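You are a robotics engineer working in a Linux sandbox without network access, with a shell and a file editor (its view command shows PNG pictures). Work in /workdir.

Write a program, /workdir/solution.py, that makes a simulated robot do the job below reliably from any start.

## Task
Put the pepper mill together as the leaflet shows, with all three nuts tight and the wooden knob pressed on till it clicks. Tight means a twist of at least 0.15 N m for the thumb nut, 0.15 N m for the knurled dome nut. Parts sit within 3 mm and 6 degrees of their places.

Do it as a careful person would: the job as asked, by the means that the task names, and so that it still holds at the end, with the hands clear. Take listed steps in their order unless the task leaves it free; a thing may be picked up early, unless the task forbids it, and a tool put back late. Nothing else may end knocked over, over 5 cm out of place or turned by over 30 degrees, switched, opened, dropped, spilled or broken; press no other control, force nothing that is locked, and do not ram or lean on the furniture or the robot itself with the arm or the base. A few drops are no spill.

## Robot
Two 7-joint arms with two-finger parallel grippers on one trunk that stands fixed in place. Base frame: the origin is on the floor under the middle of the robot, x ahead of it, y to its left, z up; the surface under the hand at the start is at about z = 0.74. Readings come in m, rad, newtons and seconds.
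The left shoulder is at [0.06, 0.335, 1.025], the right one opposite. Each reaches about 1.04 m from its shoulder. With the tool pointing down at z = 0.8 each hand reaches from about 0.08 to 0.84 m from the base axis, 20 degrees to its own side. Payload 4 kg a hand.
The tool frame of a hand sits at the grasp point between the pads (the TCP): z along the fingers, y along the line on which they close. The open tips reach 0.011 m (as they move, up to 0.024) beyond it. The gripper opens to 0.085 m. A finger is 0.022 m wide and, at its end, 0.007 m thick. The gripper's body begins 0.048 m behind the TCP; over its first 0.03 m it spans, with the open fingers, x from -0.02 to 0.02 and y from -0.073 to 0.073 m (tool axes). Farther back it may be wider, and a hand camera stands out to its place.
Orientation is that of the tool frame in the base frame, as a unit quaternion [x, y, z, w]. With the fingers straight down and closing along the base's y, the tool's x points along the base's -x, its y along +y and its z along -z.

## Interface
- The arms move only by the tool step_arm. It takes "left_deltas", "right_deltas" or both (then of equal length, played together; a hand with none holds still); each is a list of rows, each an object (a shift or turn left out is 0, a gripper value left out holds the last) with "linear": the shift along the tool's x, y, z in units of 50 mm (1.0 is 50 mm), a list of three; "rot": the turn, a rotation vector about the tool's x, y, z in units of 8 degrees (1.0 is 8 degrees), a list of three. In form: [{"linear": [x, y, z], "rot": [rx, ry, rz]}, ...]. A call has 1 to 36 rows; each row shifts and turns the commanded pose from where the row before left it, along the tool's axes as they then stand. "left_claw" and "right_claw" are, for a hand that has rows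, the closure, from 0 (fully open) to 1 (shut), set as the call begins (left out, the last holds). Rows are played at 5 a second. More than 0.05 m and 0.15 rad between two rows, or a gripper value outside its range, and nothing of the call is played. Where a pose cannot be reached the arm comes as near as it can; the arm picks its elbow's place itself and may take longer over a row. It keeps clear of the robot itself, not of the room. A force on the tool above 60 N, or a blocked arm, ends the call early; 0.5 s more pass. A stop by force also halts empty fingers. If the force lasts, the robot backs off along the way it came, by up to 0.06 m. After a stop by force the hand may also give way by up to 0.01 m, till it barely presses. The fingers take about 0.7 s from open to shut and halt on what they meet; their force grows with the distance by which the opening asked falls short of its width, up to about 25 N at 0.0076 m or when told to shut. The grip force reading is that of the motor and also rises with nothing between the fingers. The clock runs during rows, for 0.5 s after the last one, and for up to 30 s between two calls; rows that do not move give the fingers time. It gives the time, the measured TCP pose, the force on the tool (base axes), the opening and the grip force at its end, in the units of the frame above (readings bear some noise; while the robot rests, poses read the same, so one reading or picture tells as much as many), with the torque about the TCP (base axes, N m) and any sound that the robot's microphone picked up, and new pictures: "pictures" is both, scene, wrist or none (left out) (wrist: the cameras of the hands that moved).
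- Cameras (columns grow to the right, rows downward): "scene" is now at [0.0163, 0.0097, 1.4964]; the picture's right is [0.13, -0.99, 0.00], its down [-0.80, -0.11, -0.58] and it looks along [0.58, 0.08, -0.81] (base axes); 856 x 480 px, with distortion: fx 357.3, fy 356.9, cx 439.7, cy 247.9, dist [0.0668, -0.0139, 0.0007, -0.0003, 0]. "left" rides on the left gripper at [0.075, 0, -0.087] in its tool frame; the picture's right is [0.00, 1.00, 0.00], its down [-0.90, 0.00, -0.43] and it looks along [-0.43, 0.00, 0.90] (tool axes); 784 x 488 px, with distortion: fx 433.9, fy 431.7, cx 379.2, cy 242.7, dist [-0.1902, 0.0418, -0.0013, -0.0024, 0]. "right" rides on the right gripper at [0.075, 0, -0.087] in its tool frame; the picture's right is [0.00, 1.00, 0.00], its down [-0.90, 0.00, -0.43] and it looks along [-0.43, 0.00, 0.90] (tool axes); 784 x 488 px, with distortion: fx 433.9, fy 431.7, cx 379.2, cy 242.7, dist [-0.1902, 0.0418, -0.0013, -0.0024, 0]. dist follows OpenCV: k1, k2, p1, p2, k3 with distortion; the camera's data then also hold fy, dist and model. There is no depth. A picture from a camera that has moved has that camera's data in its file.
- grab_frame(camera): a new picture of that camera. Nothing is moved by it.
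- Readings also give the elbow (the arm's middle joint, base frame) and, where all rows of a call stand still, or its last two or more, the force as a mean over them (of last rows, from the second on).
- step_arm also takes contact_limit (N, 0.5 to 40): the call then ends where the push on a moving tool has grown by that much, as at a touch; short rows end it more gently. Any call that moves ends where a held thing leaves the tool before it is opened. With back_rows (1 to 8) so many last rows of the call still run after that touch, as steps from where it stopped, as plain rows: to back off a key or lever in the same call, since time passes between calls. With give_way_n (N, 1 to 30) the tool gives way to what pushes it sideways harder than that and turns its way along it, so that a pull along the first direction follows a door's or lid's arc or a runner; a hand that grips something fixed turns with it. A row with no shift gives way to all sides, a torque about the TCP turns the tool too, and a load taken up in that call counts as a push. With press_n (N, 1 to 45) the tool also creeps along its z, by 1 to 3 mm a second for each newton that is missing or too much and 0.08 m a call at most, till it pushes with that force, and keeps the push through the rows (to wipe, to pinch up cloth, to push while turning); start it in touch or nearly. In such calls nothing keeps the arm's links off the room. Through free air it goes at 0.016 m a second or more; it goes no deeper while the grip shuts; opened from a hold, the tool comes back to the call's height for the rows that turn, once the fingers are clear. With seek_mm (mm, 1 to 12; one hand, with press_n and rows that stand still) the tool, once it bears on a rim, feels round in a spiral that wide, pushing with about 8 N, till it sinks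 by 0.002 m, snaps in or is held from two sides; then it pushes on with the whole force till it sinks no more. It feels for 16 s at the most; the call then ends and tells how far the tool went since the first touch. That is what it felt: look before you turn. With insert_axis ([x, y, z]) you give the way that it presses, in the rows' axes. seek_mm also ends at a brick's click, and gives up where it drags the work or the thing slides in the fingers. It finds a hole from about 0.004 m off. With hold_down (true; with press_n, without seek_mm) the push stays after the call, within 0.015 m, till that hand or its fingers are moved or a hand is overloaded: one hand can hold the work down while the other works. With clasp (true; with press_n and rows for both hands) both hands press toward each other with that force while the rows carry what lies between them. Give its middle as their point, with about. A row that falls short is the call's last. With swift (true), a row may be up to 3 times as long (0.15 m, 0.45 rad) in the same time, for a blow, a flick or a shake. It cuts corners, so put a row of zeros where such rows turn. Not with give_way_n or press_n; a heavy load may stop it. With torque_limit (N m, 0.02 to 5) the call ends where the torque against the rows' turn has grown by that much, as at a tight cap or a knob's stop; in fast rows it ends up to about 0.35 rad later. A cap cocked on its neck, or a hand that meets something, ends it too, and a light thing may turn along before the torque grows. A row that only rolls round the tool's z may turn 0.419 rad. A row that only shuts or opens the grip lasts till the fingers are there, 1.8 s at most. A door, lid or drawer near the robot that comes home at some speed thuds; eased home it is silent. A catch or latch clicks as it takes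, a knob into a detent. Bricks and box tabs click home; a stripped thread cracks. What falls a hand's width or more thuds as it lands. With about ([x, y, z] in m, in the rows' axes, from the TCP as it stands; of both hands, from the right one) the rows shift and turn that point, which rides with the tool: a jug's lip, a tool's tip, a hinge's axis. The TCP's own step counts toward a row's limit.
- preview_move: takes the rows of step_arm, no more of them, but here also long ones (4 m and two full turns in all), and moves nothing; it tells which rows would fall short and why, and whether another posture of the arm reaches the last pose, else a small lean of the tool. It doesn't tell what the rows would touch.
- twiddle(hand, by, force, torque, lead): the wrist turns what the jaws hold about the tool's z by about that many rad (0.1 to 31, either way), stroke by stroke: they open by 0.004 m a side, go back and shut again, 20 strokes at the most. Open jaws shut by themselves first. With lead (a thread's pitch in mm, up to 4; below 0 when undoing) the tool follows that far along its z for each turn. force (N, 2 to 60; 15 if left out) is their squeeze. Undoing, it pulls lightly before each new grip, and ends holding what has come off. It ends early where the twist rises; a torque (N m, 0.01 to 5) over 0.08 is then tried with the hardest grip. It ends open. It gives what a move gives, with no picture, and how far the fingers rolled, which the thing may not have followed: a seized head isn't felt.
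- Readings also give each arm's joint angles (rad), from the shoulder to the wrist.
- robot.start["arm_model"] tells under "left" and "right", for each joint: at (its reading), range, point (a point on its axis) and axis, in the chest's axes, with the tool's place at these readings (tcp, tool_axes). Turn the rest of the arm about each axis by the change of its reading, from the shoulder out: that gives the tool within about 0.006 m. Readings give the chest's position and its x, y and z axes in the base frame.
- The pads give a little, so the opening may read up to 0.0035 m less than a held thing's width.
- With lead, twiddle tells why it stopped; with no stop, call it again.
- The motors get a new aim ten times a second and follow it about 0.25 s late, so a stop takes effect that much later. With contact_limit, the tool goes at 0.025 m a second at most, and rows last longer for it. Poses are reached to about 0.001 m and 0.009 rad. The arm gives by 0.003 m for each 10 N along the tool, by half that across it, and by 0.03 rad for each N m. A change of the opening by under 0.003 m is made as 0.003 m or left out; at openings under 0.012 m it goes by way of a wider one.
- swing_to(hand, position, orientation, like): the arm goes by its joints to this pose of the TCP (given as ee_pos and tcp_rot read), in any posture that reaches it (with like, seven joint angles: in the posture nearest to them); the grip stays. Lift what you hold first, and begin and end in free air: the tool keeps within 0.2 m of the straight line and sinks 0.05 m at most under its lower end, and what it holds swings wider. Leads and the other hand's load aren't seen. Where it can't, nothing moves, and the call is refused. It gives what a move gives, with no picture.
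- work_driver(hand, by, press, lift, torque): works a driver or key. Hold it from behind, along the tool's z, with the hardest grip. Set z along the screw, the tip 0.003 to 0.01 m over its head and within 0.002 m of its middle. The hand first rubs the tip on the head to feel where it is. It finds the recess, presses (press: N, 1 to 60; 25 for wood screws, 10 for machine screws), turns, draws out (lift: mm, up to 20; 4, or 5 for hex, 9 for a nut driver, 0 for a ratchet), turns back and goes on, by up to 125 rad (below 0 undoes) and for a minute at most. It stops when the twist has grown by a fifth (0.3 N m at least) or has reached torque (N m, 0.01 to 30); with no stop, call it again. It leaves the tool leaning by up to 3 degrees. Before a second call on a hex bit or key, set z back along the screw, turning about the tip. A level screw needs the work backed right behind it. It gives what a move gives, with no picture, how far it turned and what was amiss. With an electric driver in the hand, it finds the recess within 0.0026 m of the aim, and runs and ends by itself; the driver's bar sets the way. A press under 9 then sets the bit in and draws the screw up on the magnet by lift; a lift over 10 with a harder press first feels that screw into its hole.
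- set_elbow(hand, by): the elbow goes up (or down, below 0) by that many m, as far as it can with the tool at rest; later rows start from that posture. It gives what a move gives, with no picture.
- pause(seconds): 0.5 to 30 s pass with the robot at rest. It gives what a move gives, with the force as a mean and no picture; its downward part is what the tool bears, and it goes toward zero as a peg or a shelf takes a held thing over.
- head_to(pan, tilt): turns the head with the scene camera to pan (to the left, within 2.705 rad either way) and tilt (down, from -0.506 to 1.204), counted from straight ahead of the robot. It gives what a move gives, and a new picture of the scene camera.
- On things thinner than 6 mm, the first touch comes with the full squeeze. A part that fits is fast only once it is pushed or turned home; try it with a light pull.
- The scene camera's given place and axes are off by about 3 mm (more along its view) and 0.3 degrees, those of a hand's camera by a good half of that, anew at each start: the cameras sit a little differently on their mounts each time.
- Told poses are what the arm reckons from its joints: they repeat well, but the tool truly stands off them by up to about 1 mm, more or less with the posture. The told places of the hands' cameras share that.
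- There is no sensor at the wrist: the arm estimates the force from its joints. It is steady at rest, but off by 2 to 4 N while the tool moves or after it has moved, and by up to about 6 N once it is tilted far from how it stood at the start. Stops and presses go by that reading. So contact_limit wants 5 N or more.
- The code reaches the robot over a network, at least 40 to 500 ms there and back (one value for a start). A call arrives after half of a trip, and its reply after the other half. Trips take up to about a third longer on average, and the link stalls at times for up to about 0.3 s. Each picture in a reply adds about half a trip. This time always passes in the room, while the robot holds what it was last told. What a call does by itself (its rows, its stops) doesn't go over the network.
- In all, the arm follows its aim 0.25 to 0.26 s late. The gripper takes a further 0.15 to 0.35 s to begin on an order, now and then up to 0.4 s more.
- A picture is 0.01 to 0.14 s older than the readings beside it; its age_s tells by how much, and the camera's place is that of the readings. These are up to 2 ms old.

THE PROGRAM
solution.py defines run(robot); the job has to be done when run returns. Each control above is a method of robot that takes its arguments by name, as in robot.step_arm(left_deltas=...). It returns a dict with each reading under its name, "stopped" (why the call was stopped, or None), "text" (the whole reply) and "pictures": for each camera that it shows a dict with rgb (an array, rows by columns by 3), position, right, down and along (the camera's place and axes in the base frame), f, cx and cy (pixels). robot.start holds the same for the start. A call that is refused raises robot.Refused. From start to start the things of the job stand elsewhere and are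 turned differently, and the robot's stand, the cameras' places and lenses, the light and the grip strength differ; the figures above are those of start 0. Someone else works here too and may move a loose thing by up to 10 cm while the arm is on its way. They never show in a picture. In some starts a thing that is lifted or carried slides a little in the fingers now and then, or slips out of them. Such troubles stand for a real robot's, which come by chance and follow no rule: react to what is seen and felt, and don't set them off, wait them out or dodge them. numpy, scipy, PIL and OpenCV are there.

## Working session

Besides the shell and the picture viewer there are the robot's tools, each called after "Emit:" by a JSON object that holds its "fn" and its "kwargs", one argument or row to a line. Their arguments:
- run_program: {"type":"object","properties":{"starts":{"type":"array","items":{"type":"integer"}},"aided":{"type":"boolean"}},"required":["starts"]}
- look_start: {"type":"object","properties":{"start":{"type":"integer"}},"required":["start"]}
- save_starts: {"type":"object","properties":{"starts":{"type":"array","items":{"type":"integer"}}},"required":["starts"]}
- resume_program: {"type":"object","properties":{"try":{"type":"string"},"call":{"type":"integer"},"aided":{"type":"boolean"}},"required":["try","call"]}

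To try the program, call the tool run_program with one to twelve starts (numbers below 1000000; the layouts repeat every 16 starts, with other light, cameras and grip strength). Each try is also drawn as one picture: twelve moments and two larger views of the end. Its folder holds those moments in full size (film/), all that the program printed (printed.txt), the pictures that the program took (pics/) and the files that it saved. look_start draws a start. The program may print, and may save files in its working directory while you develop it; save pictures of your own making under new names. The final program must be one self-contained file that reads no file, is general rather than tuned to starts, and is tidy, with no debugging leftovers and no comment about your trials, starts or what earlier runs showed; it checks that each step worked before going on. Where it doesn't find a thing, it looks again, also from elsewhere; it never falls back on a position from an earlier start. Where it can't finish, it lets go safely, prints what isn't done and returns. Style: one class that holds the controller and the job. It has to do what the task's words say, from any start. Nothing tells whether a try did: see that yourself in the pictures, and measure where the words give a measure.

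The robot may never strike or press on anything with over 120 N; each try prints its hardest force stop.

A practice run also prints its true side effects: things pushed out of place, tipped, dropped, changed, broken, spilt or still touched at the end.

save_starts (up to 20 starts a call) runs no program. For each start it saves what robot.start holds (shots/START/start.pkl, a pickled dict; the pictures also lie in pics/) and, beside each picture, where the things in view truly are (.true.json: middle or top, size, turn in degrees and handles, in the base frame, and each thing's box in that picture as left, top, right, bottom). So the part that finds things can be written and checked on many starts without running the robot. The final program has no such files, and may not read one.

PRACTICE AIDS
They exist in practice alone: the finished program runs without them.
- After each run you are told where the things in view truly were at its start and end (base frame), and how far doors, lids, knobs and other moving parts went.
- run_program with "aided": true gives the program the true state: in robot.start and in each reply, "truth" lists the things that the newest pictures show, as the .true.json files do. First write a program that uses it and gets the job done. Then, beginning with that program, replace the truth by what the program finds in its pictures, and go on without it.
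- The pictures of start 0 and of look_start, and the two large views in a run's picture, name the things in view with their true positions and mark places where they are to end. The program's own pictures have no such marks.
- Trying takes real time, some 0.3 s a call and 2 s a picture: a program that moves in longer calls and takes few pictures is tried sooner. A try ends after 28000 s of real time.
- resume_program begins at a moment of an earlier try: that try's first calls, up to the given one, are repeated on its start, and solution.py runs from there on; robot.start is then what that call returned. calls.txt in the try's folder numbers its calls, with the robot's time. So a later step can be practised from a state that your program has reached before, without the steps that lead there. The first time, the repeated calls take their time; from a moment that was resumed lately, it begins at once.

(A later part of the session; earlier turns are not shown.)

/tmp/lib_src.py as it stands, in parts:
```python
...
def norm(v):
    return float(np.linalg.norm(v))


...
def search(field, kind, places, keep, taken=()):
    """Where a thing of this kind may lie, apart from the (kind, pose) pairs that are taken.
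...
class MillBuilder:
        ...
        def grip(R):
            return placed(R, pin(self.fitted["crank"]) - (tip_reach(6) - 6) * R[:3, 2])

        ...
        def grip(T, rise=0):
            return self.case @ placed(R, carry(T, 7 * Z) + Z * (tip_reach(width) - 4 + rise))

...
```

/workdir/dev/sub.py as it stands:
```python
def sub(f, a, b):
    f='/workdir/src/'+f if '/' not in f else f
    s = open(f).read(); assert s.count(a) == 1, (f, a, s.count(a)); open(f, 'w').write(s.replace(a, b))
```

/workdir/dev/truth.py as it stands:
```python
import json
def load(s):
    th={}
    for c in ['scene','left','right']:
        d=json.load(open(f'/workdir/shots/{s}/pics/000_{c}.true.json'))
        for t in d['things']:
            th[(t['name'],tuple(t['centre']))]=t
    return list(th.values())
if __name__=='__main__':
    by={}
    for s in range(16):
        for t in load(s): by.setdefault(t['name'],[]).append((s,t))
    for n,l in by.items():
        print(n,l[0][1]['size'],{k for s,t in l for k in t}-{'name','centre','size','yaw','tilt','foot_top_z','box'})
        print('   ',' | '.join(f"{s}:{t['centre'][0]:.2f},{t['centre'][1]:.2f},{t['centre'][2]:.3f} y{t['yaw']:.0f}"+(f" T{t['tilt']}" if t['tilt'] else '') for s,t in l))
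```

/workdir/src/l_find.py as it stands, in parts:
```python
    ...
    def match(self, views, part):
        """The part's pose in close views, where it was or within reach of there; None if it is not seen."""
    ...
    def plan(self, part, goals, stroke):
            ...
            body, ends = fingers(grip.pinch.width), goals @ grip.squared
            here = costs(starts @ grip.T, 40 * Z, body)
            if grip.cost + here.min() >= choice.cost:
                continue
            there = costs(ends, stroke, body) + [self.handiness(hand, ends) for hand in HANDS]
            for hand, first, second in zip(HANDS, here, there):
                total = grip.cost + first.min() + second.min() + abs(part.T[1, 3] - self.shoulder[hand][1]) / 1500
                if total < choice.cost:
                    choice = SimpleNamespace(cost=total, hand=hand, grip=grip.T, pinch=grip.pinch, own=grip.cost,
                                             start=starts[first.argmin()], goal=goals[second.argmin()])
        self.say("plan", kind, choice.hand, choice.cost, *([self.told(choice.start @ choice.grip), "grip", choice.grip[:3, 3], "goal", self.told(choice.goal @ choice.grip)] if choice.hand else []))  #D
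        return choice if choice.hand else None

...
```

```bash
cd /workdir && cat > /tmp/e.py <<'E'
from sub import sub
sub('l_find.py',' own=grip.cost,','')
E
dev/py /tmp/e.py; cat dev/fake.py; cat dev/build.sh; cat dev/trace.py
```

```text
"""offline stand-in for the robot: ray-cast pictures, kinematic contacts. Only for catching program errors."""
import sys, os, glob, pickle, time, traceback
import truth as TR
for f in sorted(glob.glob('/workdir/src/[a-y]_*.py')): pass
src=''.join(open(f).read() for f in sorted(glob.glob('/workdir/src/[a-y]_*.py')))+open('/workdir/dev/rec.py').read()+'_CK=None\n_LIMIT=1e9\n'+open('/workdir/dev/trace.py').read()
open('/tmp/fake_src.py','w').write(src); exec(compile(src,'/tmp/fake_src.py','exec'))
NAMES={'pepper mill case':'case','mill drawer':'drawer','square outer burr':'burr','mill shaft':'shaft','cone burr':'cone','copper hopper':'hopper','mill bridge':'bridge','brass bush':'bush','steel collar':'collar','mill crank':'crank','thumb nut':'nut','knurled dome nut':'dome','wooden crank knob':'knob'}
def layout(n):
    ts=TR.load(n); out=[]; g=lambda nm:[t for t in ts if t['name']==nm]
    sh=g('mill shaft')[0]; S=shift(*np.array(sh['centre'][:2])*1000,BOARD)@turn(Z*sh['yaw']); B=S@inverse(HOLDER_PLACE)
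    rb=g('ribbed white board')[0]; R=shift(*np.array(rb['centre'][:2])*1000,TABLE)@turn(Z*rb['yaw'])
    fx=[('board',B),('board',R),('holder',S),('peg',B@PEG_PLACE),*[('rib',R@p) for p in RIB_PLACES]]
    for t in ts:
        k=NAMES.get(t['name'])
        if not k: continue
        c=np.array(t['centre'])*1000; ax=Y
        if t['tilt']:
            b=min((B,R),key=lambda T:norm(T[:2,3]-c[:2])); l=carry(inverse(b),c); o=b[:3,:3]@((X*np.sign(l[0])) if abs(l[0])>abs(l[1]) else Y*np.sign(l[1])); ax=np.cross(Z,o)
        T=pose(c)@turn(ax*t['tilt'])@turn(Z*t['yaw'])@pose(-SHAPES[k].middle)
        if not t['tilt']: T=placed(T,(*T[:2,3],round(t['foot_top_z'][0]*1000)))
        out.append(SimpleNamespace(kind=k,T=T))
    C=[t for t in out if t.kind=='case'][0].T
    far=max(carry(t.T,SHAPES[t.kind].skin[:,0])[:,0].max() for t in out if abs(t.T[1,3]-50)<215)
    fx.append(('leaflet',shift(max(far+25,C[0,3]+170),20,TABLE)@turn(-Z*90)))
    return fx,out
def cast(s,o,d):
    best=np.full(len(d),np.inf)
    with np.errstate(all='ignore'):
        for cx,cy,r0,z0,r1,z1 in s.bands:
            sl=(r1-r0)/(z1-z0); px,py,pz=o[0]-cx,o[1]-cy,o[2]; r=r0+sl*(pz-z0); dr=sl*d[:,2]
            a=d[:,0]**2+d[:,1]**2-dr*dr; b=px*d[:,0]+py*d[:,1]-r*dr; c=px*px+py*py-r*r; root=np.sqrt(b*b-a*c)
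            for t in((-b-root)/a,(-b+root)/a):
                z=pz+t*d[:,2]; ok=(t>5)&((z-z0)*(z-z1)<=0)&(t<best); best[ok]=t[ok]
        for h in s.hulls:
            rate=d@h[:,:3].T+1e-12; t=(h[:,3]-h[:,:3]@o)/rate
            en=np.where(rate<0,t,0).max(1); le=np.where(rate>0,t,1e9).min(1); ok=(en<le)&(en>5)&(en<best); best[ok]=en[ok]
    return best
class Fake:
    fake=True
    class Refused(Exception): pass
    def __init__(s,n,events=()):
        s.start=pickle.load(open(f'/workdir/shots/{n}/start.pkl','rb')); s.fx,s.things=layout(n); s.n=0; s.t=0; s.t0=time.time(); s.log=sys.stdout; s.events=dict(events)
        s.C=[t for t in s.things if t.kind=='case'][0]
        s.T={h:pose(np.array(s.start[h+'_ee_pos'])*1000,Rotation.from_quat(s.start[h+'_tcp_rot']).as_matrix()) for h in HANDS}
        s.g={h:85. for h in HANDS}; s.held={}; s.roll={h:180-np.degrees(s.start[h+'_joint angles'][6]) for h in HANDS}; s.rng=np.random.default_rng(n)
        s.sh={h:np.array([60,335*SIDE[h],1025.]) for h in HANDS}; s.pic=s.start['pictures']['left']; p=s.pic
        px=np.stack(np.meshgrid(np.arange(784.),np.arange(488.)),-1).reshape(-1,1,2)
        fl=cv2.undistortPointsIter((px-(p['cx'],p['cy']))/(p['f'],p['fy']),np.eye(3),np.array(p['dist']),None,None,(3,30,1e-7))[:,0]
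        s.rays=np.c_[fl,np.ones(len(fl))].reshape(488,784,3)
        s.cam=inverse(s.T['left'])@make_view(p).told
    def reply(s,stopped=None,**k):
        s.n+=1; o={'stopped':stopped,'text':'','time':s.t,'pictures':{},**k}
        for h in HANDS:
            o.update({h+'_ee_pos':s.T[h][:3,3]/1000,h+'_tcp_rot':Rotation.from_matrix(s.T[h][:3,:3]).as_quat(),h+'_finger_gap':s.g[h]/1000,h+'_gripper_force':30. if h in s.held else 0,h+'_force':[0,0,0],h+'_joint angles':[0]*6+[np.radians(180-s.roll[h])]})
        return o
    def pause(s,seconds): s.t+=seconds; return s.reply()
    def grab_frame(s,camera):
        E=s.T[camera]@s.cam; o=E[:3,3]; d=s.rays@E[:3,:3].T; p=s.pic
        v=SimpleNamespace(T=E,focal=np.array([p['f'],p['fy']]),centre=np.array([p['cx'],p['cy']]),dist=np.array(p['dist']))
        depth=np.where(d[...,2]<-.02,(TABLE-o[2])/np.minimum(d[...,2],-.02),3000.); col=np.zeros((488,784,3)); col[:]=(0,0,0)
        items=[(SHAPES[k],T,PAINTS[PAINT_OF.get(k,'white')][0]) for k,T in s.fx+[(t.kind,t.T) for t in s.things]]+[(gripper(s.g[h]),s.T[h],(-.16,-.26,-1.8)) for h in HANDS]
        for sh,T,c in items:
            P=carry(T,sh.skin[::5,0]); P=P[(P-o)@E[:3,2]>15]
            if not len(P): continue
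            q=project(v,P); lo=np.clip(q.min(0)-14,0,(784,488)).astype(int); hi=np.clip(q.max(0)+14,0,(784,488)).astype(int)
            if (hi<=lo).any(): continue
            w=np.s_[lo[1]:hi[1],lo[0]:hi[0]]; t=cast(sh,carry(inverse(T),o),d[w].reshape(-1,3)@T[:3,:3]).reshape(depth[w].shape)
            m=t<depth[w]; depth[w][m]=t[m]; col[w][m]=c
        P=d*depth[...,None]; nrm=unit(np.cross(np.gradient(P,axis=0),np.gradient(P,axis=1)))
        shade=0.55+0.45*np.abs(nrm@unit([-.3,.25,1]))
        G=np.log(150*shade)+col[...,2]; rgb=np.exp(np.dstack([G+.16+col[...,0],G,G-.25-col[...,1]]))
        rgb=np.clip(cv2.GaussianBlur(rgb,(0,0),.6)+s.rng.normal(0,1.5,rgb.shape),0,255).astype(np.uint8); cv2.imwrite(f'f{s.n+1:03d}.jpg',rgb[...,::-1])
        s.t+=.2; return s.reply(pictures={camera:{**p,'rgb':rgb,'position':o/1000,'right':E[:3,0],'down':E[:3,1],'along':E[:3,2]}})
    def claw(s,h,want):
        if h in s.held:
            if want>s.g[h]+1: del s.held[h]; s.g[h]=want
            return
        if want<s.g[h]:
            pad=carry(s.T[h],Z*(tip_reach(want)-5))
            for t in s.things:
                if t.kind=='case': continue
                l=carry(inverse(s.T[h])@t.T,SHAPES[t.kind].skin[:,0]); pw=min(PINCHES[t.kind],key=lambda p:abs(p.width+SPARE-s.g[h])); w=pw.width
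                if t.kind=='crank' and norm(pad-carry(t.T,(78,0,20)))<12 and want<6: s.g[h]=6; s.held[h]=(SimpleNamespace(kind='pin',T=None),np.eye(4)); return
                m=(abs(l[:,0])<11)&(l[:,2]<tip_reach(w)-1)&(l[:,2]>-10)&(abs(l[:,1])<s.g[h]/2)
                if m.sum()>8 and want<w and np.ptp(l[m,1])>w-6:
                    A=inverse(s.T[h])@t.T
                    if t.kind not in PERIOD and (t.kind!='hopper' or w>20): A=A@turn(Z*(bearing(A[1,:2])-90))
                    elif t.kind=='hopper': A=A@turn(Z*(bearing(carry(inverse(t.T),pad))+90))
                    elif t.kind=='burr' and abs(A[1,1])<.7: A=A@turn(Z*90)
                    B=squeezed(pw,A)@inverse(A)@inverse(s.T[h])@t.T
                    s.held[h]=(t,B); t.T=s.T[h]@B; s.g[h]=w; print('      grip',t.kind); return
        s.g[h]=want
    def stop_z(s,t):
        l=inverse(s.C.T)@t.T
        if norm(l[:2,3])>100 or t.kind=='drawer': return carry(t.T,SHAPES[t.kind].skin[:,0])[:,2].min()-(TABLE if t.kind!='shaft' else BOARD)
        st=min([v for v in STEPS.values() if v.kind==t.kind],key=lambda v:norm(v.seat[:2,3]-l[:2,3]))
        off=norm(st.seat[:2,3]-l[:2,3]); z={'nut':130,'dome':154.4,'knob':152 if not s.events.get('clicked') else 147.6}.get(t.kind,st.seat[2,3])
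        if off>2.2 or s.events.get('stick')==t.kind: z=st.ledges[0]
        return l[2,3]-z
    def step_arm(s,**k):
        hs=[h for h in HANDS if h+'_deltas' in k]; n=len(k[hs[0]+'_deltas']); assert 1<=n<=36 and all(len(k[h+'_deltas'])==n for h in hs); extra={}
        for h in hs:
            for r in k[h+'_deltas']: assert norm(r['linear'])<=1 and norm(r['rot'])*8<=8.59,r
            if h+'_claw' in k: s.claw(h,85*(1-k[h+'_claw']))
        ground=terrain(np.concatenate([carry(T,SHAPES[kk].skin[:,0]) for kk,T in s.fx+[(t.kind,t.T) for t in s.things if not any(t is x[0] for x in s.held.values())]]))
        warn=set(); bad=[]; p0={h:s.T[h][:3,3].round().tolist() for h in hs}; stopped=None; s.t+=.5
        for i in range(n):
            s.t+=max(.2,max(norm(k[h+'_deltas'][i]['linear'])*2 for h in hs)*('contact_limit' in k))
            for h in hs:
                r=k[h+'_deltas'][i]; old=s.T[h]; s.T[h]=T=old@pose(np.array(r['linear'])*50)@turn(np.array(r['rot'])*8)
                st,b,ro=posture(h,s.sh[h],T); s.roll[h]+=wrapped(ro-s.roll[h])
                if st>733 or b>117 or abs(s.roll[h]-180)>175: warn.add(f'{h} reach '+('stretch' if st>733 else 'bend' if b>117 else 'roll')); bad.append((h[0],i,T[:3,3].round().tolist(),round(float(st)),round(float(b)),round(float(s.roll[h]))))
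                if norm(T[:3,3]-old[:3,3])>16 and intrusion(ground,gripper_points(round(s.g[h]))*(1,1,1,0),[T])[0,0]>0: warn.add(f'{h} COLLIDES')
                if h in s.held and s.held[h][0].kind!='pin':
                    t,B=s.held[h]; t.T=T@B; d=s.stop_z(t)
                    if t.kind=='knob' and k.get('contact_limit',0)>=20 and d<0 and not s.events.get('clicked'): s.events['clicked']=True; extra['heard']='snap'; d=s.stop_z(t)
                    if d<0 and T[2,3]<old[2,3]: s.T[h]=moved(T,-Z*d); t.T=s.T[h]@B; stopped='force'; warn|={'UNGUARDED'} if 'contact_limit' not in k else set()
                    if s.events.get('drop')==t.kind and T[2,3]>830 and norm(T[:2,3]-old[:2,3])>10:
                        del s.events['drop'],s.held[h]; s.g[h]=0; stopped='left the tool'; t.T=resting(t.kind,shift(400,T[1,3]+30,0)@turn(Z*40)@turn(Y*s.events['tilt']),TABLE)
                elif s.g[h]<1:
                    D=[t for t in s.things if t.kind=='drawer'][0]; l=carry(inverse(D.T),T[:3,3])
                    if abs(l[0])<15 and l[2]<45 and -30.5<l[1]<-15: D.T=D.T@shift(y=l[1]+30.5)
                if s.events.get('move') and h not in s.held:
                    t=[t for t in s.things if t.kind==s.events['move']][0]
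                    if norm(T[:3,3]-t.T[:3,3])<(90 if t.kind!='case' else 300): t.T=moved(t.T,s.events['by']); del s.events['move']; print('      MOVED')
            if len(hs)==2 or i==n-1:
                a,b=(carry(s.T[h],gripper_points(round(s.g[h]))[::6,:3]) for h in HANDS)
                if cKDTree(a).query(b)[0].min()<18: warn.add('HANDS NEAR')
            if stopped: break
        if warn: print('   !!',s.n+1,*warn,'<'.join(f.name for f in traceback.extract_stack()[-2:-8:-1]),p0,bad[:1],len(bad),bad[-1:],'->',{h:(s.T[h][:3,3].round().tolist(),round(float(s.roll[h]))) for h in hs})
        return s.reply(stopped,**extra)
    def twiddle(s,hand,**k):
        s.t+=60; t=min([t for t in s.things if t.kind in('nut','dome')],key=lambda t:norm(t.T[:3,3]-s.T[hand][:3,3])); l=inverse(s.C.T)@t.T
        print('      twiddle off',carry(inverse(t.T),s.T[hand][:3,3])); d=min(2.5,l[2,3]-(122.8 if t.kind=='nut' else 147.6)); t.T=moved(t.T,-Z*d); s.T[hand]=moved(s.T[hand],-Z*d); s.g[hand]=36
        return s.reply('the twist at the wrist rose to the torque asked for' if d<2.5 else None,**{'fingers rolled':d*6.3})
_like=likeness
def likeness(tones,kind): return _like(tones,'collar' if kind=='dome' else kind)
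def _cal(s,hand,views):
    tones=np.concatenate([table_tones(v) for v in views]); s.tint[hand]=np.median(tones[tones[:,1]>np.percentile(tones[:,1],45)],0)[:2]
    for v in views: balance(v,s.tint[hand])
Dev.calibrate=_cal
def oracle(r):
    def survey(s):
        s.surveys+=1; s.case=r.C.T.copy(); s.fixtures=r.fx; s.tint={h:np.array([.155,.24]) for h in HANDS}
        s.loose=[SimpleNamespace(kind=t.kind,T=t.T.copy()) for t in r.things if t.kind!='case' and not any(norm(t.T[:3,3]-(s.case@T)[:3,3])<10 for T in s.fitted.values()) and not any(t is x[0] for x in r.held.values())]
    Dev.survey=survey
def blind(r):
    oracle(r); near=lambda k,T:min([t for t in r.things if t.kind==k],key=lambda t:norm(t.T[:3,3]-T[:3,3]))
    Dev.look=lambda s,h,screens=():SimpleNamespace()
    Dev.match=lambda s,v,p:near(p.kind,p.T).T.copy(); Dev.recheck=lambda *a:None; Dev.sight=lambda *a:None; Dev.find_case=lambda s:None
    def gauge(s,hand,name):
        if s.held: s.check_grip(); return s.carried()
        t=near(STEPS[name].kind,s.case@s.fitted[name]); s.fitted[name]=placed(s.fitted[name],(inverse(s.case)@t.T)[:3,3]); return s.fitted[name]
    Dev.gauge=gauge
if __name__=='__main__':
    for n in sys.argv[2].split(','):
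        os.makedirs(f'/tmp/fake{n}',exist_ok=True); os.chdir(f'/tmp/fake{n}'); r=Fake(int(n),eval(sys.argv[3]) if len(sys.argv)>3 else {}); print('=== layout',n)
        {'blind':blind,'oracle':oracle,'full':lambda r:0}[sys.argv[1]](r); run(r); print('sim time',round(r.t))
        print(' | '.join(f"{t.kind} {(inverse(r.C.T)@t.T)[:3,3]}" for t in r.things))
#!/bin/bash
# usage: build.sh [checkpoint.pkl] -> dev solution with recorder;  build.sh final -> clean solution
cd /workdir
if [ "$1" = final ]; then cat src/[a-z]_*.py | grep -v '#D$' > solution.py
else
cat src/[a-y]_*.py dev/rec.py > solution.py
if [ -n "$1" ]; then n=$(basename $1 .pkl | cut -d_ -f2); echo "_CK={'n':int('$n'),'vars':_pickle.loads(__import__('base64').b64decode('$(base64 -w0 $1)'))}" >> solution.py; else echo "_CK=None" >> solution.py; fi
echo "_LIMIT=${LIMIT:-9000}" >> solution.py; cat dev/trace.py >> solution.py
fi
python3 -c "import ast;ast.parse(open('solution.py').read())"; wc -l solution.py; date
np.set_printoptions(precision=1,suppress=True,linewidth=200)
class _Over(Exception): pass
class Dev(MillBuilder):
    finished=None
    def say(s,*a): print('   #',*[f'{x:.2f}' if isinstance(x,float) else x for x in a],file=s.robot.log,flush=True)
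    def where(s,kind,T): return f"{carry(T,SHAPES[kind].middle)} T{angle(T[:3,2],Z):.0f} y{bearing(T[:3,0]):.0f}"
    def told(s,T):
        l,y=lean_and_yaw(T); return f"{T[:3,3]} lean {norm(l):.0f} yaw {y:.0f}"
    def checkpoint(s,tag):
        _pickle.dump({k:v for k,v in vars(s).items() if k not in('robot','state')},open(f'ck_{s.robot.n:03d}.pkl','wb')); s.say('CHECKPOINT',tag,s.robot.n,f'cpu {_time.process_time():.0f}')
        if _time.time()-s.robot.t0>_LIMIT: raise _Over
    def trace_trouble(s,name,e):
        s.say('TROUBLE',name,e); print(s.robot.n,'TROUBLE',name,str(e)[:150]); s.checkpoint('trouble')
    def trace_gauge(s,name,views,things,poses,supports,names):
        C=poses[0]; d=inverse(things[0][1])@C; out=[f'case {supports[0]:.2f} d{d[:3,3]} {bearing(d[:3,0]):.1f}']
        for n,th,T,u in zip(names+['HELD'],things[1:],poses[1:],supports[1:]):
            l=inverse(C)@T; out.append(f'| {n} {u:.2f} {l[:3,3]} lean{turn_vector(swing(Z,l[:3,2]))[:2]} y{bearing(l[:3,0]):.1f}'+(f' d{carry(inverse(th[1]@th[2]),carry(T,th[2][:3,3]))}' if n=='HELD' else ''))
        s.say('gauge',name,*out)
        _pickle.dump({'name':name,'names':names,'fitted':list(s.fitted),'held':s.held.part.kind if s.held else None,'ns':[v.n for v in views],'cams':[v.T for v in views],'mount':s.mount,'before':[t[1:] for t in things],'poses':poses,'screens':[(k,T) for k,T in s.fixtures if k in('leaflet','holder')]},open(f'g{s.robot.n:03d}.pkl','wb'))
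def run(robot):
    r=robot if type(robot).__name__=='Fake' else _Recorder(robot)
    if _CK:
        d=Dev.__new__(Dev); vars(d).update(_CK['vars']); d.robot=r; d.state=dict(robot.start); r.n=_CK['n']
    else: d=Dev(r); d.finished=[]
    try: d.build()
    except _Over: print('time limit')
    print('wall',round(_time.time()-r.t0),'cpu',round(_time.process_time()),'calls',r.n,'done',len(d.finished))
```

```bash
cd /workdir && sed -i 's/-30.5<l\[1\]<-15: D.T=D.T@shift(y=l\[1\]+30.5)/-29.7<l[1]<-15: D.T=D.T@shift(y=l[1]+29.7)/' dev/fake.py && export OMP_NUM_THREADS=1 OPENBLAS_NUM_THREADS=1 && (dev/py fake.py blind 0,1,2,3,4,5,6,7 > /tmp/f1.txt 2>&1 & dev/py fake.py blind 8,9,10,11,12,13,14,15 > /tmp/f2.txt 2>&1; wait); cat /tmp/f1.txt /tmp/f2.txt | grep -E "===|!!|TROUBLE|Error|Not done|wall|plan bush" | grep -v "# TROUBLE" | cut -c1-200
```

```text
=== layout 0
   # plan bush right 3.14 [538.9 -21.6 775.4] lean 15 yaw 88 grip [-1.6  0.  35.4] goal [551.3  90.7 890.4] lean 15 yaw 98
wall 47 cpu 47 calls 334 done 13
=== layout 1
   !! 1 right reach roll play<travel<park<study<inspect<find {'right': [439.0, -320.0, 1108.0]} [('r', 0, [439.0, -320.0, 1108.0], 545, 86, 2)] 2 [('r', 1, [439.0, -320.0, 1108.0], 545, 86, 2)] -> {'r
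   # plan bush right 1.83 [ 644.  -175.   773.5] lean 0 yaw -133 grip [ 0.   0.  33.5] goal [552.5 -29.  888.5] lean 0 yaw 114
wall 36 cpu 83 calls 338 done 13
=== layout 2
   # plan bush right 1.90 [ 638.  -209.   781.5] lean 0 yaw -117 grip [ 0.   0.  33.5] goal [571.1  24.6 888.5] lean 0 yaw 95
wall 39 cpu 121 calls 335 done 13
=== layout 3
   # plan bush right 1.89 [ 637.  -132.   773.5] lean 0 yaw -27 grip [ 0.   0.  33.5] goal [530.2  23.  888.5] lean 0 yaw 78
wall 35 cpu 156 calls 334 done 13
=== layout 4
   !! 143 UNGUARDED play<set_fingers<take<fetch<assemble<persist {'left': [409.0, 187.0, 768.0]} [] 0 [] -> {'left': ([409.0, 187.0, 768.0], 188)}
   # plan bush right 3.30 [ 741.  -223.2  775.4] lean 15 yaw 49 grip [-1.6  0.  35.4] goal [566.1  64.3 890.4] lean 15 yaw 91
   !! 217 UNGUARDED play<set_fingers<take<fetch<assemble<persist {'right': [741.0, -223.0, 775.0]} [] 0 [] -> {'right': ([741.0, -223.0, 775.0], 307)}
wall 41 cpu 196 calls 334 done 13
=== layout 5
   # plan bush right 1.77 [ 582.  -279.   781.5] lean 0 yaw 88 grip [ 0.   0.  33.5] goal [582.1  21.1 888.5] lean 0 yaw 100
wall 46 cpu 242 calls 347 done 13
=== layout 6
   !! 59 UNGUARDED play<set_fingers<take<fetch<assemble<persist {'left': [711.0, 177.0, 834.0]} [] 0 [] -> {'left': ([711.0, 177.0, 834.0], 278)}
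   # plan bush right 4.12 [ 742.5 -191.4  775.4] lean 15 yaw -167 grip [ 1.6  0.  35.4] goal [584.  -65.7 890.4] lean 15 yaw 93
wall 42 cpu 283 calls 334 done 13
=== layout 7
   !! 3 right reach roll play<travel<study<inspect<clear_lane<assemble {'right': [447.0, -310.0, 1084.0]} [('r', 0, [447.0, -310.0, 1084.0], 534, 82, 4)] 2 [('r', 1, [447.0, -310.0, 1084.0], 534, 82, 
   # plan bush right 1.74 [ 611.  -327.   781.5] lean 0 yaw 46 grip [ 0.   0.  33.5] goal [578.8  14.3 888.5] lean 0 yaw 123
wall 44 cpu 326 calls 349 done 13
=== layout 8
   # plan bush right 3.39 [ 551.6 -268.8  775.4] lean 30 yaw -177 grip [-4.6  0.  35.4] goal [664.9  56.6 890.4] lean 30 yaw 75
wall 46 cpu 46 calls 333 done 13
=== layout 9
   !! 1 right reach roll play<travel<park<study<inspect<find {'right': [498.0, -336.0, 1010.0]} [('r', 0, [498.0, -336.0, 1010.0], 526, 71, 359)] 2 [('r', 1, [498.0, -336.0, 1010.0], 526, 71, 359)] ->
   !! 142 UNGUARDED play<set_fingers<take<fetch<assemble<persist {'right': [711.0, -75.0, 768.0]} [] 0 [] -> {'right': ([711.0, -75.0, 768.0], 209)}
   # plan bush right 1.74 [ 564.  -299.   781.5] lean 0 yaw 127 grip [ 0.   0.  33.5] goal [573.1  22.2 888.5] lean 0 yaw 88
wall 37 cpu 83 calls 331 done 13
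=== layout 10
   # plan bush right 2.88 [ 666.7 -267.6  783.4] lean 15 yaw -116 grip [-1.6  0.  35.4] goal [577.  114.4 890.4] lean 15 yaw 90
   !! 241 UNGUARDED play<travel<bring<fit<assemble<persist {'right': [626.0, -200.0, 815.0]} [] 0 [] -> {'right': ([588.0, 47.0, 926.0], 278)}
241 TROUBLE collar force
wall 43 cpu 125 calls 334 done 13
=== layout 11
   # plan bush right 1.83 [ 508.  -162.   773.5] lean 0 yaw 124 grip [ 0.   0.  33.5] goal [609.2 -39.8 888.5] lean 0 yaw 76
wall 35 cpu 160 calls 348 done 13
=== layout 12
   # plan bush right 1.99 [661.  -68.  773.5] lean 0 yaw -42 grip [ 0.   0.  33.5] goal [525.   36.  888.5] lean 0 yaw 90
   !! 318 UNGUARDED play<set_fingers<take<fetch<assemble<persist {'left': [435.0, -363.0, 770.0]} [] 0 [] -> {'left': ([435.0, -363.0, 770.0], 312)}
wall 47 cpu 206 calls 333 done 13
=== layout 13
   # plan bush right 2.88 [ 376.6 -419.5  775.4] lean 15 yaw 112 grip [-1.6  0.  35.4] goal [535.8 -34.3 890.4] lean 15 yaw 76
wall 40 cpu 244 calls 331 done 13
=== layout 14
   # plan bush right 5.56 [560.1 -72.6 773.7] lean 10 yaw 95 grip [-18.1   0.   25.5] goal [515.9  92.3 880.5] lean 75 yaw 99
wall 46 cpu 289 calls 335 done 13
=== layout 15
   # plan bush right 2.36 [ 612.  -192.   781.5] lean 0 yaw 69 grip [ 0.   0.  33.5] goal [578.1  67.3 888.5] lean 0 yaw 87
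wall 43 cpu 330 calls 334 done 13
```

```bash
cd /workdir && cat src/a_geometry.py; sed -n 1,95p src/c_vision.py; cat src/z_run.py; dev/build.sh final; awk 'length>120{print FILENAME": "FNR": "length}' solution.py | wc -l; python3 -m pyflakes solution.py 2>&1 | head
```

```text
"""Assembles the pepper mill with two arms, guided by the hand cameras and by touch.

Lengths are in mm and angles in degrees; a pose is a 4x4 matrix in the base frame.
"""
from functools import lru_cache
from itertools import islice, product
from types import SimpleNamespace

import cv2
import numpy as np
from scipy.spatial import cKDTree
from scipy.spatial.transform import Rotation

X, Y, Z = np.eye(3)


# ---------------------------------------------------------------- poses

def unit(v):
    v = np.asarray(v, float)
    return v / np.maximum(np.linalg.norm(v, axis=-1, keepdims=True), 1e-12)


def norm(v):
    return float(np.linalg.norm(v))


def pose(position=(0, 0, 0), rotation=None):
    T = np.eye(4)
    T[:3, 3] = position
    if rotation is not None:
        T[:3, :3] = rotation
    return T


def shift(x=0.0, y=0.0, z=0.0):
    return pose((x, y, z))


def turn(vector):
    """The pose that turns by a rotation vector."""
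    return pose(rotation=cv2.Rodrigues(np.radians(np.asarray(vector, float)))[0])


def turn_vector(T):
    return np.degrees(Rotation.from_matrix(T[:3, :3]).as_rotvec())


def inverse(T):
    return np.linalg.inv(T)


def carry(T, points):
    return np.asarray(points, float) @ T[:3, :3].T + T[:3, 3]


def placed(T, position):
    return pose(position, T[:3, :3])


def moved(T, by):
    return placed(T, T[:3, 3] + by)


def angle(a, b):
    return float(np.degrees(np.arccos(np.clip(unit(a) @ unit(b), -1, 1))))


def bearing(v):
    return float(np.degrees(np.arctan2(v[1], v[0])))


def heading(degrees):
    return np.array([np.cos(np.radians(degrees)), np.sin(np.radians(degrees)), 0.0])


def wrapped(degrees, period=360.0):
    return (degrees + period / 2) % period - period / 2


def about(F, T):
    """The motion T, given in the frame F, as a motion in the base frame."""
    return F @ T @ inverse(F)


def levelled(T, z):
    """T set upright at the height z."""
    return shift(*T[:2, 3], z) @ turn(Z * bearing(T[:3, 0]))


def swing(a, b):
    """The shortest turn that takes direction a to direction b."""
    axis = np.cross(a, b)
    return turn(unit(axis if norm(axis) > 1e-9 else X) * angle(a, b))


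def pointing_down(yaw, pitch=0.0):
    """A tool whose camera faces the bearing yaw, its fingers raised that way by pitch."""
    return turn(Z * yaw) @ turn(-Y * pitch) @ np.diag([-1.0, 1.0, -1.0, 1.0])


# ---------------------------------------------------------------- shapes

def shape(edges=(), skin=(), bands=(), hulls=()):
    """Edge samples (place, direction, both faces' normals), skin samples (place, normal)
    and what blocks the sight: bands of revolution and convex hulls."""
    def stack(rows, *size):
        return np.concatenate([np.zeros((0, *size))] + [np.reshape(r, (-1, *size)) for r in rows])
    edges, skin = stack(edges, 4, 3), stack(skin, 2, 3)
    points = np.concatenate([edges[:, 0], skin[:, 0]])
    return SimpleNamespace(edges=edges, skin=skin, bands=stack(bands, 6), hulls=stack(hulls, 6, 4),
                           middle=(points.min(0) + points.max(0)) / 2)


def joined(*shapes):
    return shape(*([getattr(s, key) for s in shapes] for key in ("edges", "skin", "bands", "hulls")))


def posed(s, T):
    """The shape in another frame; one with bands may only be shifted and turned about z."""
    R, p = T[:3, :3], T[:3, 3]
    edges, skin, hulls = s.edges @ R.T, s.skin @ R.T, s.hulls.copy()
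    edges[:, 0] += p
    skin[:, 0] += p
    hulls[..., :3] = s.hulls[..., :3] @ R.T
    hulls[..., 3] += hulls[..., :3] @ p
    bands = s.bands + [0, 0, 0, p[2], 0, p[2]]
    bands[:, :2] = s.bands[:, :2] @ R[:2, :2].T + p[:2]
    return shape([edges], [skin], [bands], [hulls])


def bundle(*columns):
    return np.stack(np.broadcast_arrays(*columns), -2)


def steps(length, pitch):
    count = max(1, int(round(length / pitch)))
    return ((np.arange(count) + 0.5) / count)[:, None]


def spokes(count):
    a = 2 * np.pi * steps(count, 1)[:, 0]
    radial = np.stack([np.cos(a), np.sin(a), 0 * a], -1)
    return radial, np.cross(Z, radial)


def line(a, b, first, second, pitch=2.0):
    a, b = np.array(a, float), np.array(b, float)
    return bundle(a + steps(norm(b - a), pitch) * (b - a), unit(b - a), first, second)


def lathe(section, pitch=1.5):
    """A body of revolution about z from its closed counter-clockwise (r, z) section."""
    ends = np.array(section, float)
    runs = np.roll(ends, -1, 0) - ends
    normals = unit(runs[:, ::-1] * [1, -1])
    edges, skin, bands = [], [], []
    for i, ((r, z), (dr, dz), (nr, nz)) in enumerate(zip(ends, runs, normals)):
        if r == 0 and dr == 0:
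            continue
        bands.append([0, 0, r, z, r + dr, z + (dz or 0.02)])
        if r > 0:
            out, along = spokes(max(12, round(2 * np.pi * r / pitch)))
            before = normals[i - 1]
            edges.append(bundle(r * out + z * Z, along, nr * out + nz * Z, before[0] * out + before[1] * Z))
        out, along = spokes(36)
        for t in steps(np.hypot(dr, dz), pitch)[:, 0]:
            if dz:
                faces = [nr * unit(out + side * np.tan(np.pi / 36) * along) + nz * Z for side in (1, -1)]
                edges.append(bundle((r + t * dr) * out + (z + t * dz) * Z, unit(dr * out + dz * Z), *faces))
            ring, _ = spokes(max(4, round(2 * np.pi * (r + t * dr) / pitch)))
            skin.append(bundle((r + t * dr) * ring + (z + t * dz) * Z, nr * ring + nz * Z))
    return shape(edges, skin, bands)


def rod(radius, z0, z1):
    return lathe([(0, z0), (radius, z0), (radius, z1), (0, z1)])


def tube(inner, outer, z0, z1):
    return lathe([(inner, z0), (outer, z0), (outer, z1), (inner, z1)])


def block(x0, x1, y0, y1, z0, z1, pitch=2.5):
    """A box that hides things and has a skin, but no edges."""
    low, high = np.array([x0, y0, z0], float), np.array([x1, y1, z1], float)
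    skin = []
    for k in range(3):
        for level, sign in ((low[k], -1), (high[k], 1)):
            spans = [[level] if j == k else np.linspace(low[j], high[j], 2 + int((high[j] - low[j]) / pitch))
                     for j in range(3)]
            skin.append(bundle(np.stack(np.meshgrid(*spans), -1).reshape(-1, 3), sign * np.eye(3)[k]))
    planes = np.c_[np.r_[np.eye(3), -np.eye(3)], np.r_[high, -low]]
    return shape(skin=skin, hulls=[planes])


def frame(corners, z0, z1, pitch=2.0):
    """The edges of an upright prism with counter-clockwise corners."""
    corners = np.c_[np.array(corners, float), np.zeros(len(corners))]
    nexts = np.roll(corners, -1, 0)
    out = unit(np.cross(nexts - corners, Z))
    edges = []
    for i, (a, b) in enumerate(zip(corners, nexts)):
        edges += [line(a + z1 * Z, b + z1 * Z, Z, out[i], pitch), line(a + z0 * Z, b + z0 * Z, -Z, out[i], pitch),
                  line(a + z0 * Z, a + z1 * Z, out[i - 1], out[i], pitch)]
    return shape(edges)


def rectangle(x0, x1, y0, y1):
    return [(x0, y0), (x1, y0), (x1, y1), (x0, y1)]


def box(x0, x1, y0, y1, z0, z1, pitch=2.0):
    return joined(block(x0, x1, y0, y1, z0, z1), frame(rectangle(x0, x1, y0, y1), z0, z1, pitch))


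def mark(corners, normal, pitch=2.0):
    """A closed line on a face: the mouth of a hole or the border of a label."""
    corners = np.array(corners, float)
    return shape([line(a, b, normal, unit(normal + 2 * unit(np.cross(normal, b - a))), pitch)
                  for a, b in zip(corners, np.roll(corners, -1, 0))])


def mouths(corners, z0, z1, pitch=1.5):
    """Both ends of a hole through a plate."""
    return joined(*(mark([(x, y, z) for x, y in corners], normal, pitch) for z, normal in ((z0, -Z), (z1, Z))))


def circle(radius, x=0.0):
    count = max(12, round(4 * radius))
    return spokes(count)[0][:, :2] * radius / np.cos(np.pi / count) + (x, 0)


def blocked(s, points, eye):
    """For each point, whether the shape stands between it and the eye, and not right at the eye."""
    rays = eye - points - 20 * unit(eye - points)
    hit = np.zeros(len(points), bool)
    with np.errstate(all="ignore"):
        if len(s.bands):
            cx, cy, r0, z0, r1, z1 = s.bands.T
            slope = (r1 - r0) / (z1 - z0)
            px, py, pz = points[:, :1] - cx, points[:, 1:2] - cy, points[:, 2:]
            dx, dy, dz = rays[:, :1], rays[:, 1:2], rays[:, 2:]
            r, dr = r0 + slope * (pz - z0), slope * dz
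            a, b, c = dx * dx + dy * dy - dr * dr, px * dx + py * dy - r * dr, px * px + py * py - r * r
            root = np.sqrt(b * b - a * c)
            for t in ((-b - root) / a, (-b + root) / a):
                z = pz + t * dz
                hit |= ((t > 0) & (t < 1) & ((z - z0) * (z - z1) <= 0)).any(1)
        if len(s.hulls):
            planes = s.hulls.reshape(-1, 4)
            rate = (rays @ planes[:, :3].T).reshape(-1, len(s.hulls), 6) + 1e-9
            t = (planes[:, 3] - points @ planes[:, :3].T).reshape(rate.shape) / rate
            enter, leave = np.where(rate < 0, t, 0).max(2), np.where(rate > 0, t, 1).min(2)
            hit |= (np.maximum(enter, 0) < np.minimum(leave, 1)).any(1)
    return hit


# ---------------------------------------------------------------- pictures

def glints(brightness, scale):
    """How strongly a small bright spot stands out near each pixel; scale is in pixels a mm."""
    sides = [np.round(7 * scale * heading(a)[:2]).astype(int) for a in (0, 45, 90, 135)]
    around = np.max([np.roll(brightness, side, (0, 1)) + np.roll(brightness, -side, (0, 1)) for side in sides], 0)
    return cv2.dilate(brightness - around / 2, cv2.getStructuringElement(cv2.MORPH_ELLIPSE, (int(22 * scale) | 1,) * 2))


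def make_view(picture, correction=np.eye(4)):
    """A picture with its camera's pose, its colour gradients and, at half size, its tones and glints."""
    axes = np.stack([picture["right"], picture["down"], picture["along"]], 1)
    told = pose(np.array(picture["position"]) * 1000, Rotation.from_matrix(axes).as_matrix())
    rgb = cv2.GaussianBlur(picture["rgb"].astype(np.float32), (0, 0), 0.9)
    slopes = [cv2.Sobel(rgb, cv2.CV_32F, dx, 1 - dx, scale=16).astype(np.int16) for dx in (1, 0)]
    level = 128 * (cv2.GaussianBlur(rgb.mean(2), (0, 0), 3.0) + 25)
    grain = float(np.median(np.linalg.norm(slopes[0][::4, ::4], axis=2)))
    faint = np.maximum(0.035 * level, 2.2 * grain).astype(np.int16)
    tone = np.log(rgb[::2, ::2] + 6) @ np.float32([[1, 0, 0], [-1, 1, 1], [0, -1, 0]])
    tone = np.dstack([tone, glints(tone[..., 2], picture["f"] / max(150, told[2, 3] - TABLE) / 2)])
    return SimpleNamespace(T=told @ correction, told=told, tone=tone, slopes=slopes, faint=faint, screens=[],
                           responses={}, size=np.array(rgb.shape[1::-1]),
                           focal=np.array([picture["f"], picture["fy"]]), dist=np.array(picture["dist"]),
                           centre=np.array([picture["cx"], picture["cy"]]))


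def project(view, points, camera=None):
    T = view.T if camera is None else camera
    q = (points - T[:3, 3]) @ T[:3, :3]
    depth = np.maximum(q[..., 2], 1e-3)
    x, y = np.clip(q[..., 0] / depth, -2, 2), np.clip(q[..., 1] / depth, -2, 2)
    k1, k2, p1, p2, k3 = view.dist
    rr = x * x + y * y
    gain = 1 + rr * (k1 + rr * (k2 + rr * k3))
    return np.stack([x * gain + 2 * p1 * x * y + p2 * (rr + 2 * x * x),
                     y * gain + 2 * p2 * x * y + p1 * (rr + 2 * y * y)], -1) * view.focal + view.centre


def on_level(view, pixels, z):
    """Where the rays through these pixels meet the height z."""
    flat = (np.reshape(pixels, (-1, 1, 2)) - view.centre) / view.focal
    flat = cv2.undistortPointsIter(flat, np.eye(3), view.dist, None, None, (3, 30, 1e-7))[:, 0]
    rays = np.c_[flat, np.ones(len(flat))] @ view.T[:3, :3].T
    return view.T[:3, 3] + rays * ((z - view.T[2, 3]) / np.minimum(rays[:, 2], -0.05))[:, None]


def sample(image, pixels):
    pixels = pixels.astype(np.float32)
    return cv2.remap(image, pixels[..., 0], pixels[..., 1], cv2.INTER_LINEAR, borderMode=cv2.BORDER_REPLICATE)


def in_sight(view, points, screens=()):
    """Which points lie in the picture with none of the (shape, pose) screens before them."""
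    pixels = project(view, points)
    seen = ((pixels > 3) & (pixels < view.size - 4)).all(1) & ((points - view.T[:3, 3]) @ view.T[:3, 2] > 20)
    for s, T in [*view.screens, *screens]:
        back = inverse(T)
        if seen.any():
            seen[seen] = ~blocked(s, carry(back, points[seen]), carry(back, view.T[:3, 3]))
    return seen


def outline(view, s, T, screens=(), most=400):
    """The shape's edge samples that show in the view: their indices and weights."""
    eye = carry(inverse(T), view.T[:3, 3])
    sight = unit(eye - s.edges[:, 0])
    first, second = (sight * s.edges[:, 2]).sum(1), (sight * s.edges[:, 3]).sum(1)
    rim = first * second < 0
    crease = (first > 0) & (second > 0) & ((s.edges[:, 2] * s.edges[:, 3]).sum(1) < 0.7)
    length = np.linalg.norm(np.cross(sight, s.edges[:, 1]), axis=1)
    index = np.flatnonzero((rim | crease) & (length > 0.25))
    index = index[np.linspace(0, len(index) - 1, min(len(index), 2 * most)).astype(int)]
    lifted = s.edges[index, 0] + 0.3 * unit(s.edges[index, 2] + s.edges[index, 3]) + 0.5 * sight[index]
    index = index[in_sight(view, carry(T, lifted), [(s, T), *screens])]
    index = index[np.linspace(0, len(index) - 1, min(len(index), most)).astype(int)]
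    return index, np.where(rim[index], 1.0, 0.5) * length[index]


def in_picture(view, T, edges):
    """Pixels and normals of edge samples."""
    pixels = project(view, carry(T, edges[:, 0]))
    along = unit(project(view, carry(T, edges[:, 0] + 0.1 * edges[:, 1])) - pixels)
    return pixels, along[:, ::-1] * [1, -1]


def nearest_edges(view, pixels, normals, reach):
    """Along each normal: how far off the likeliest edge lies, and how clear it is (0 to 1)."""
    offsets = np.arange(-np.ceil(reach) - 1, np.ceil(reach) + 1.1, 0.5)
    track = pixels[:, None] + offsets[:, None] * normals[:, None]
    gx, gy = (sample(g, track) for g in view.slopes)
    nx, ny = normals[:, :1, None], normals[:, 1:, None]
    across, askew = np.linalg.norm(gx * nx + gy * ny, axis=2), np.linalg.norm(gy * nx - gx * ny, axis=2)
    ratio = np.maximum(across - askew, 0) / sample(view.faint, track)
    clarity = (ratio ** 2 / (1 + ratio ** 2))[:, 2:-2]
    before, here, after = across[:, :-4], across[:, 2:-2], across[:, 4:]
def run(robot):
    MillBuilder(robot).build()
2205 solution.py
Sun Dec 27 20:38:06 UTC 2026
5
python3.13: No module named pyflakes
```

```bash
cd /workdir && cat > /tmp/t.py <<'E'
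import glob,re,numpy as np
for f in sorted(glob.glob('/workdir/runs/*/log.txt')):
    L=open(f).read().split('\n'); last=None
    for i,l in enumerate(L):
        if '# gripped' in l: last=(i,l.split()[2])
        if 'left the tool' in l and 'TROUBLE' not in l and last:
            m0=re.match(r'(\d+) t=(\S+).*?([lr]):\[([^\]]*)\]',L[last[0]-1]); m=re.match(r'(\d+) t=(\S+) \S+ \S+ (\S+) (\{.*?\}).*?([lr]):\[([^\]]*)\]',l); row=re.search(r'row (\d+)',l)
            if m0 and m:
                a,b=np.array(eval(m0[4])),np.array(eval(m[6]))
                case=[x for x in L if 'survey case' in x]
                c=np.array([float(x) for x in re.search(r'\[(.*?)\]',case[0])[1].split()]) if case else np.zeros(3)
                print(f.split('/')[3],m[1],last[1],'dt %.1f'%(float(m[2])-float(m0[2])),'dxy %.0f dz %.0f'%(np.linalg.norm((b-a)[:2]),b[2]-a[2]),'to case %.0f'%np.linalg.norm((b-c)[:2]),m[3].split('<')[0],m[4][:40],'row',row[1])
E
python3 /tmp/t.py; ls runs/*/log.txt | wc -l; grep -h "# gripped" runs/*/log.txt | wc -l
```

```text
012_start12 305 hopper dt 63.7 dxy 314 dz 225 to case 427 travel {'left_deltas': 29} row 6
012_start14 158 shaft dt 52.3 dxy 381 dz 212 to case 422 travel {'left_deltas': 16, 'right_deltas': 16} row 12
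012_start5 94 burr dt 3.6 dxy 0 dz 161 to case 242 travel {'left_deltas': 34} row 4
012_start5 273 hopper dt 55.3 dxy 273 dz 218 to case 330 travel {'left_deltas': 28, 'right_deltas': 28} row 17
012_start8 72 drawer dt 3.6 dxy 30 dz 159 to case 144 travel {'left_deltas': 10} row 6
014_start15 512 nut dt 4.2 dxy 22 dz 121 to case 115 travel {'left_deltas': 31} row 10
014_start5 274 nut dt 2.0 dxy 0 dz 38 to case 136 take {'right_deltas': 5} row 5
014_start5 333 nut dt 4.5 dxy 69 dz 139 to case 78 travel {'right_deltas': 14} row 8
016_start33 34 drawer dt 4.3 dxy 139 dz 64 to case 203 travel {'left_deltas': 25} row 8
016_start37 210 hopper dt 4.8 dxy 266 dz 46 to case 223 travel {'left_deltas': 27} row 13
016_start41 145 cone dt 4.3 dxy 40 dz 87 to case 121 travel {'left_deltas': 33} row 10
016_start41 266 nut dt 1.6 dxy 1 dz 40 to case 172 take {'right_deltas': 5} row 5
016_start46 266 nut dt 1.7 dxy 1 dz 39 to case 437 take {'right_deltas': 5} row 5
016_start46 1100 bush dt 271.9 dxy 153 dz 164 to case 42 fit {'right_deltas': 8} row 8
53
283
```

```bash
cd /workdir && awk 'length>120{print FNR": "$0}' solution.py; cat > dev/lint.py <<'E'
import ast,re,collections
src=open('/workdir/solution.py').read(); t=ast.parse(src); words=collections.Counter(re.findall(r'\w+',src))
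for n in ast.walk(t):
    names=[n.name] if isinstance(n,(ast.FunctionDef,ast.ClassDef)) else [a.asname or a.name for a in n.names] if isinstance(n,(ast.Import,ast.ImportFrom)) else []
    for k in names:
        if words[k]<2 and k not in('run','__init__'): print('unused',k)
    if isinstance(n,ast.FunctionDef):
        st={x.id for x in ast.walk(n) if isinstance(x,ast.Name) and isinstance(x.ctx,ast.Store)}|{a.arg for a in n.args.args}
        ld={x.id for x in ast.walk(n) if isinstance(x,ast.Name) and isinstance(x.ctx,ast.Load)}
        if st-ld-{'_','self'}: print('unused in',n.name,st-ld-{'_','self'})
for n in t.body:
    if isinstance(n,ast.Assign):
        for x in ast.walk(n.targets[0]):
            if isinstance(x,ast.Name) and words[x.id]<2: print('unused const',x.id)
top={n.name for n in t.body if isinstance(n,ast.FunctionDef)}
for n in ast.walk(t):
    if isinstance(n,ast.FunctionDef):
        sh=({x.id for x in ast.walk(n) if isinstance(x,ast.Name) and isinstance(x.ctx,ast.Store)}|{a.arg for a in n.args.args})&top
        if sh: print('shadows in',n.name,sh)
for i,l in enumerate(src.split('\n')):
    if len(l)>120: print('long',i+1)
E
python3 dev/lint.py
```

```text
779:                 T=R @ T, group=(tilt, yaw // 90 if kind in PERIOD else 0), skin=np.round(carry(R, skin) / scale).astype(int),
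1077:     return pinch(length, -3, 6, 45, *(shift(z=length / 2) @ turn(Z * -90) @ turn(X * 90) @ turn(Z * a) for a in (0, 180)))
1334:         return terrain(np.concatenate([self.clutter, *extra, *(carry(T, SHAPES[kind].skin[:, 0]) for kind, T in things)]))
1384:                 self.aim[hand] = aims[hand] if not reply["stopped"] and self.is_at(hand, aims[hand]) else self.tool(hand)
1734:         for other in sorted((other for other in self.loose if other is not part and distance(other) < 60), key=distance):
unused cKDTree
shadows in link {'run'}
shadows in nearest_edges {'best'}
shadows in level_edges {'run'}
shadows in proposals {'best'}
shadows in fingers {'apart'}
long 779
long 1077
long 1334
long 1384
long 1734
```

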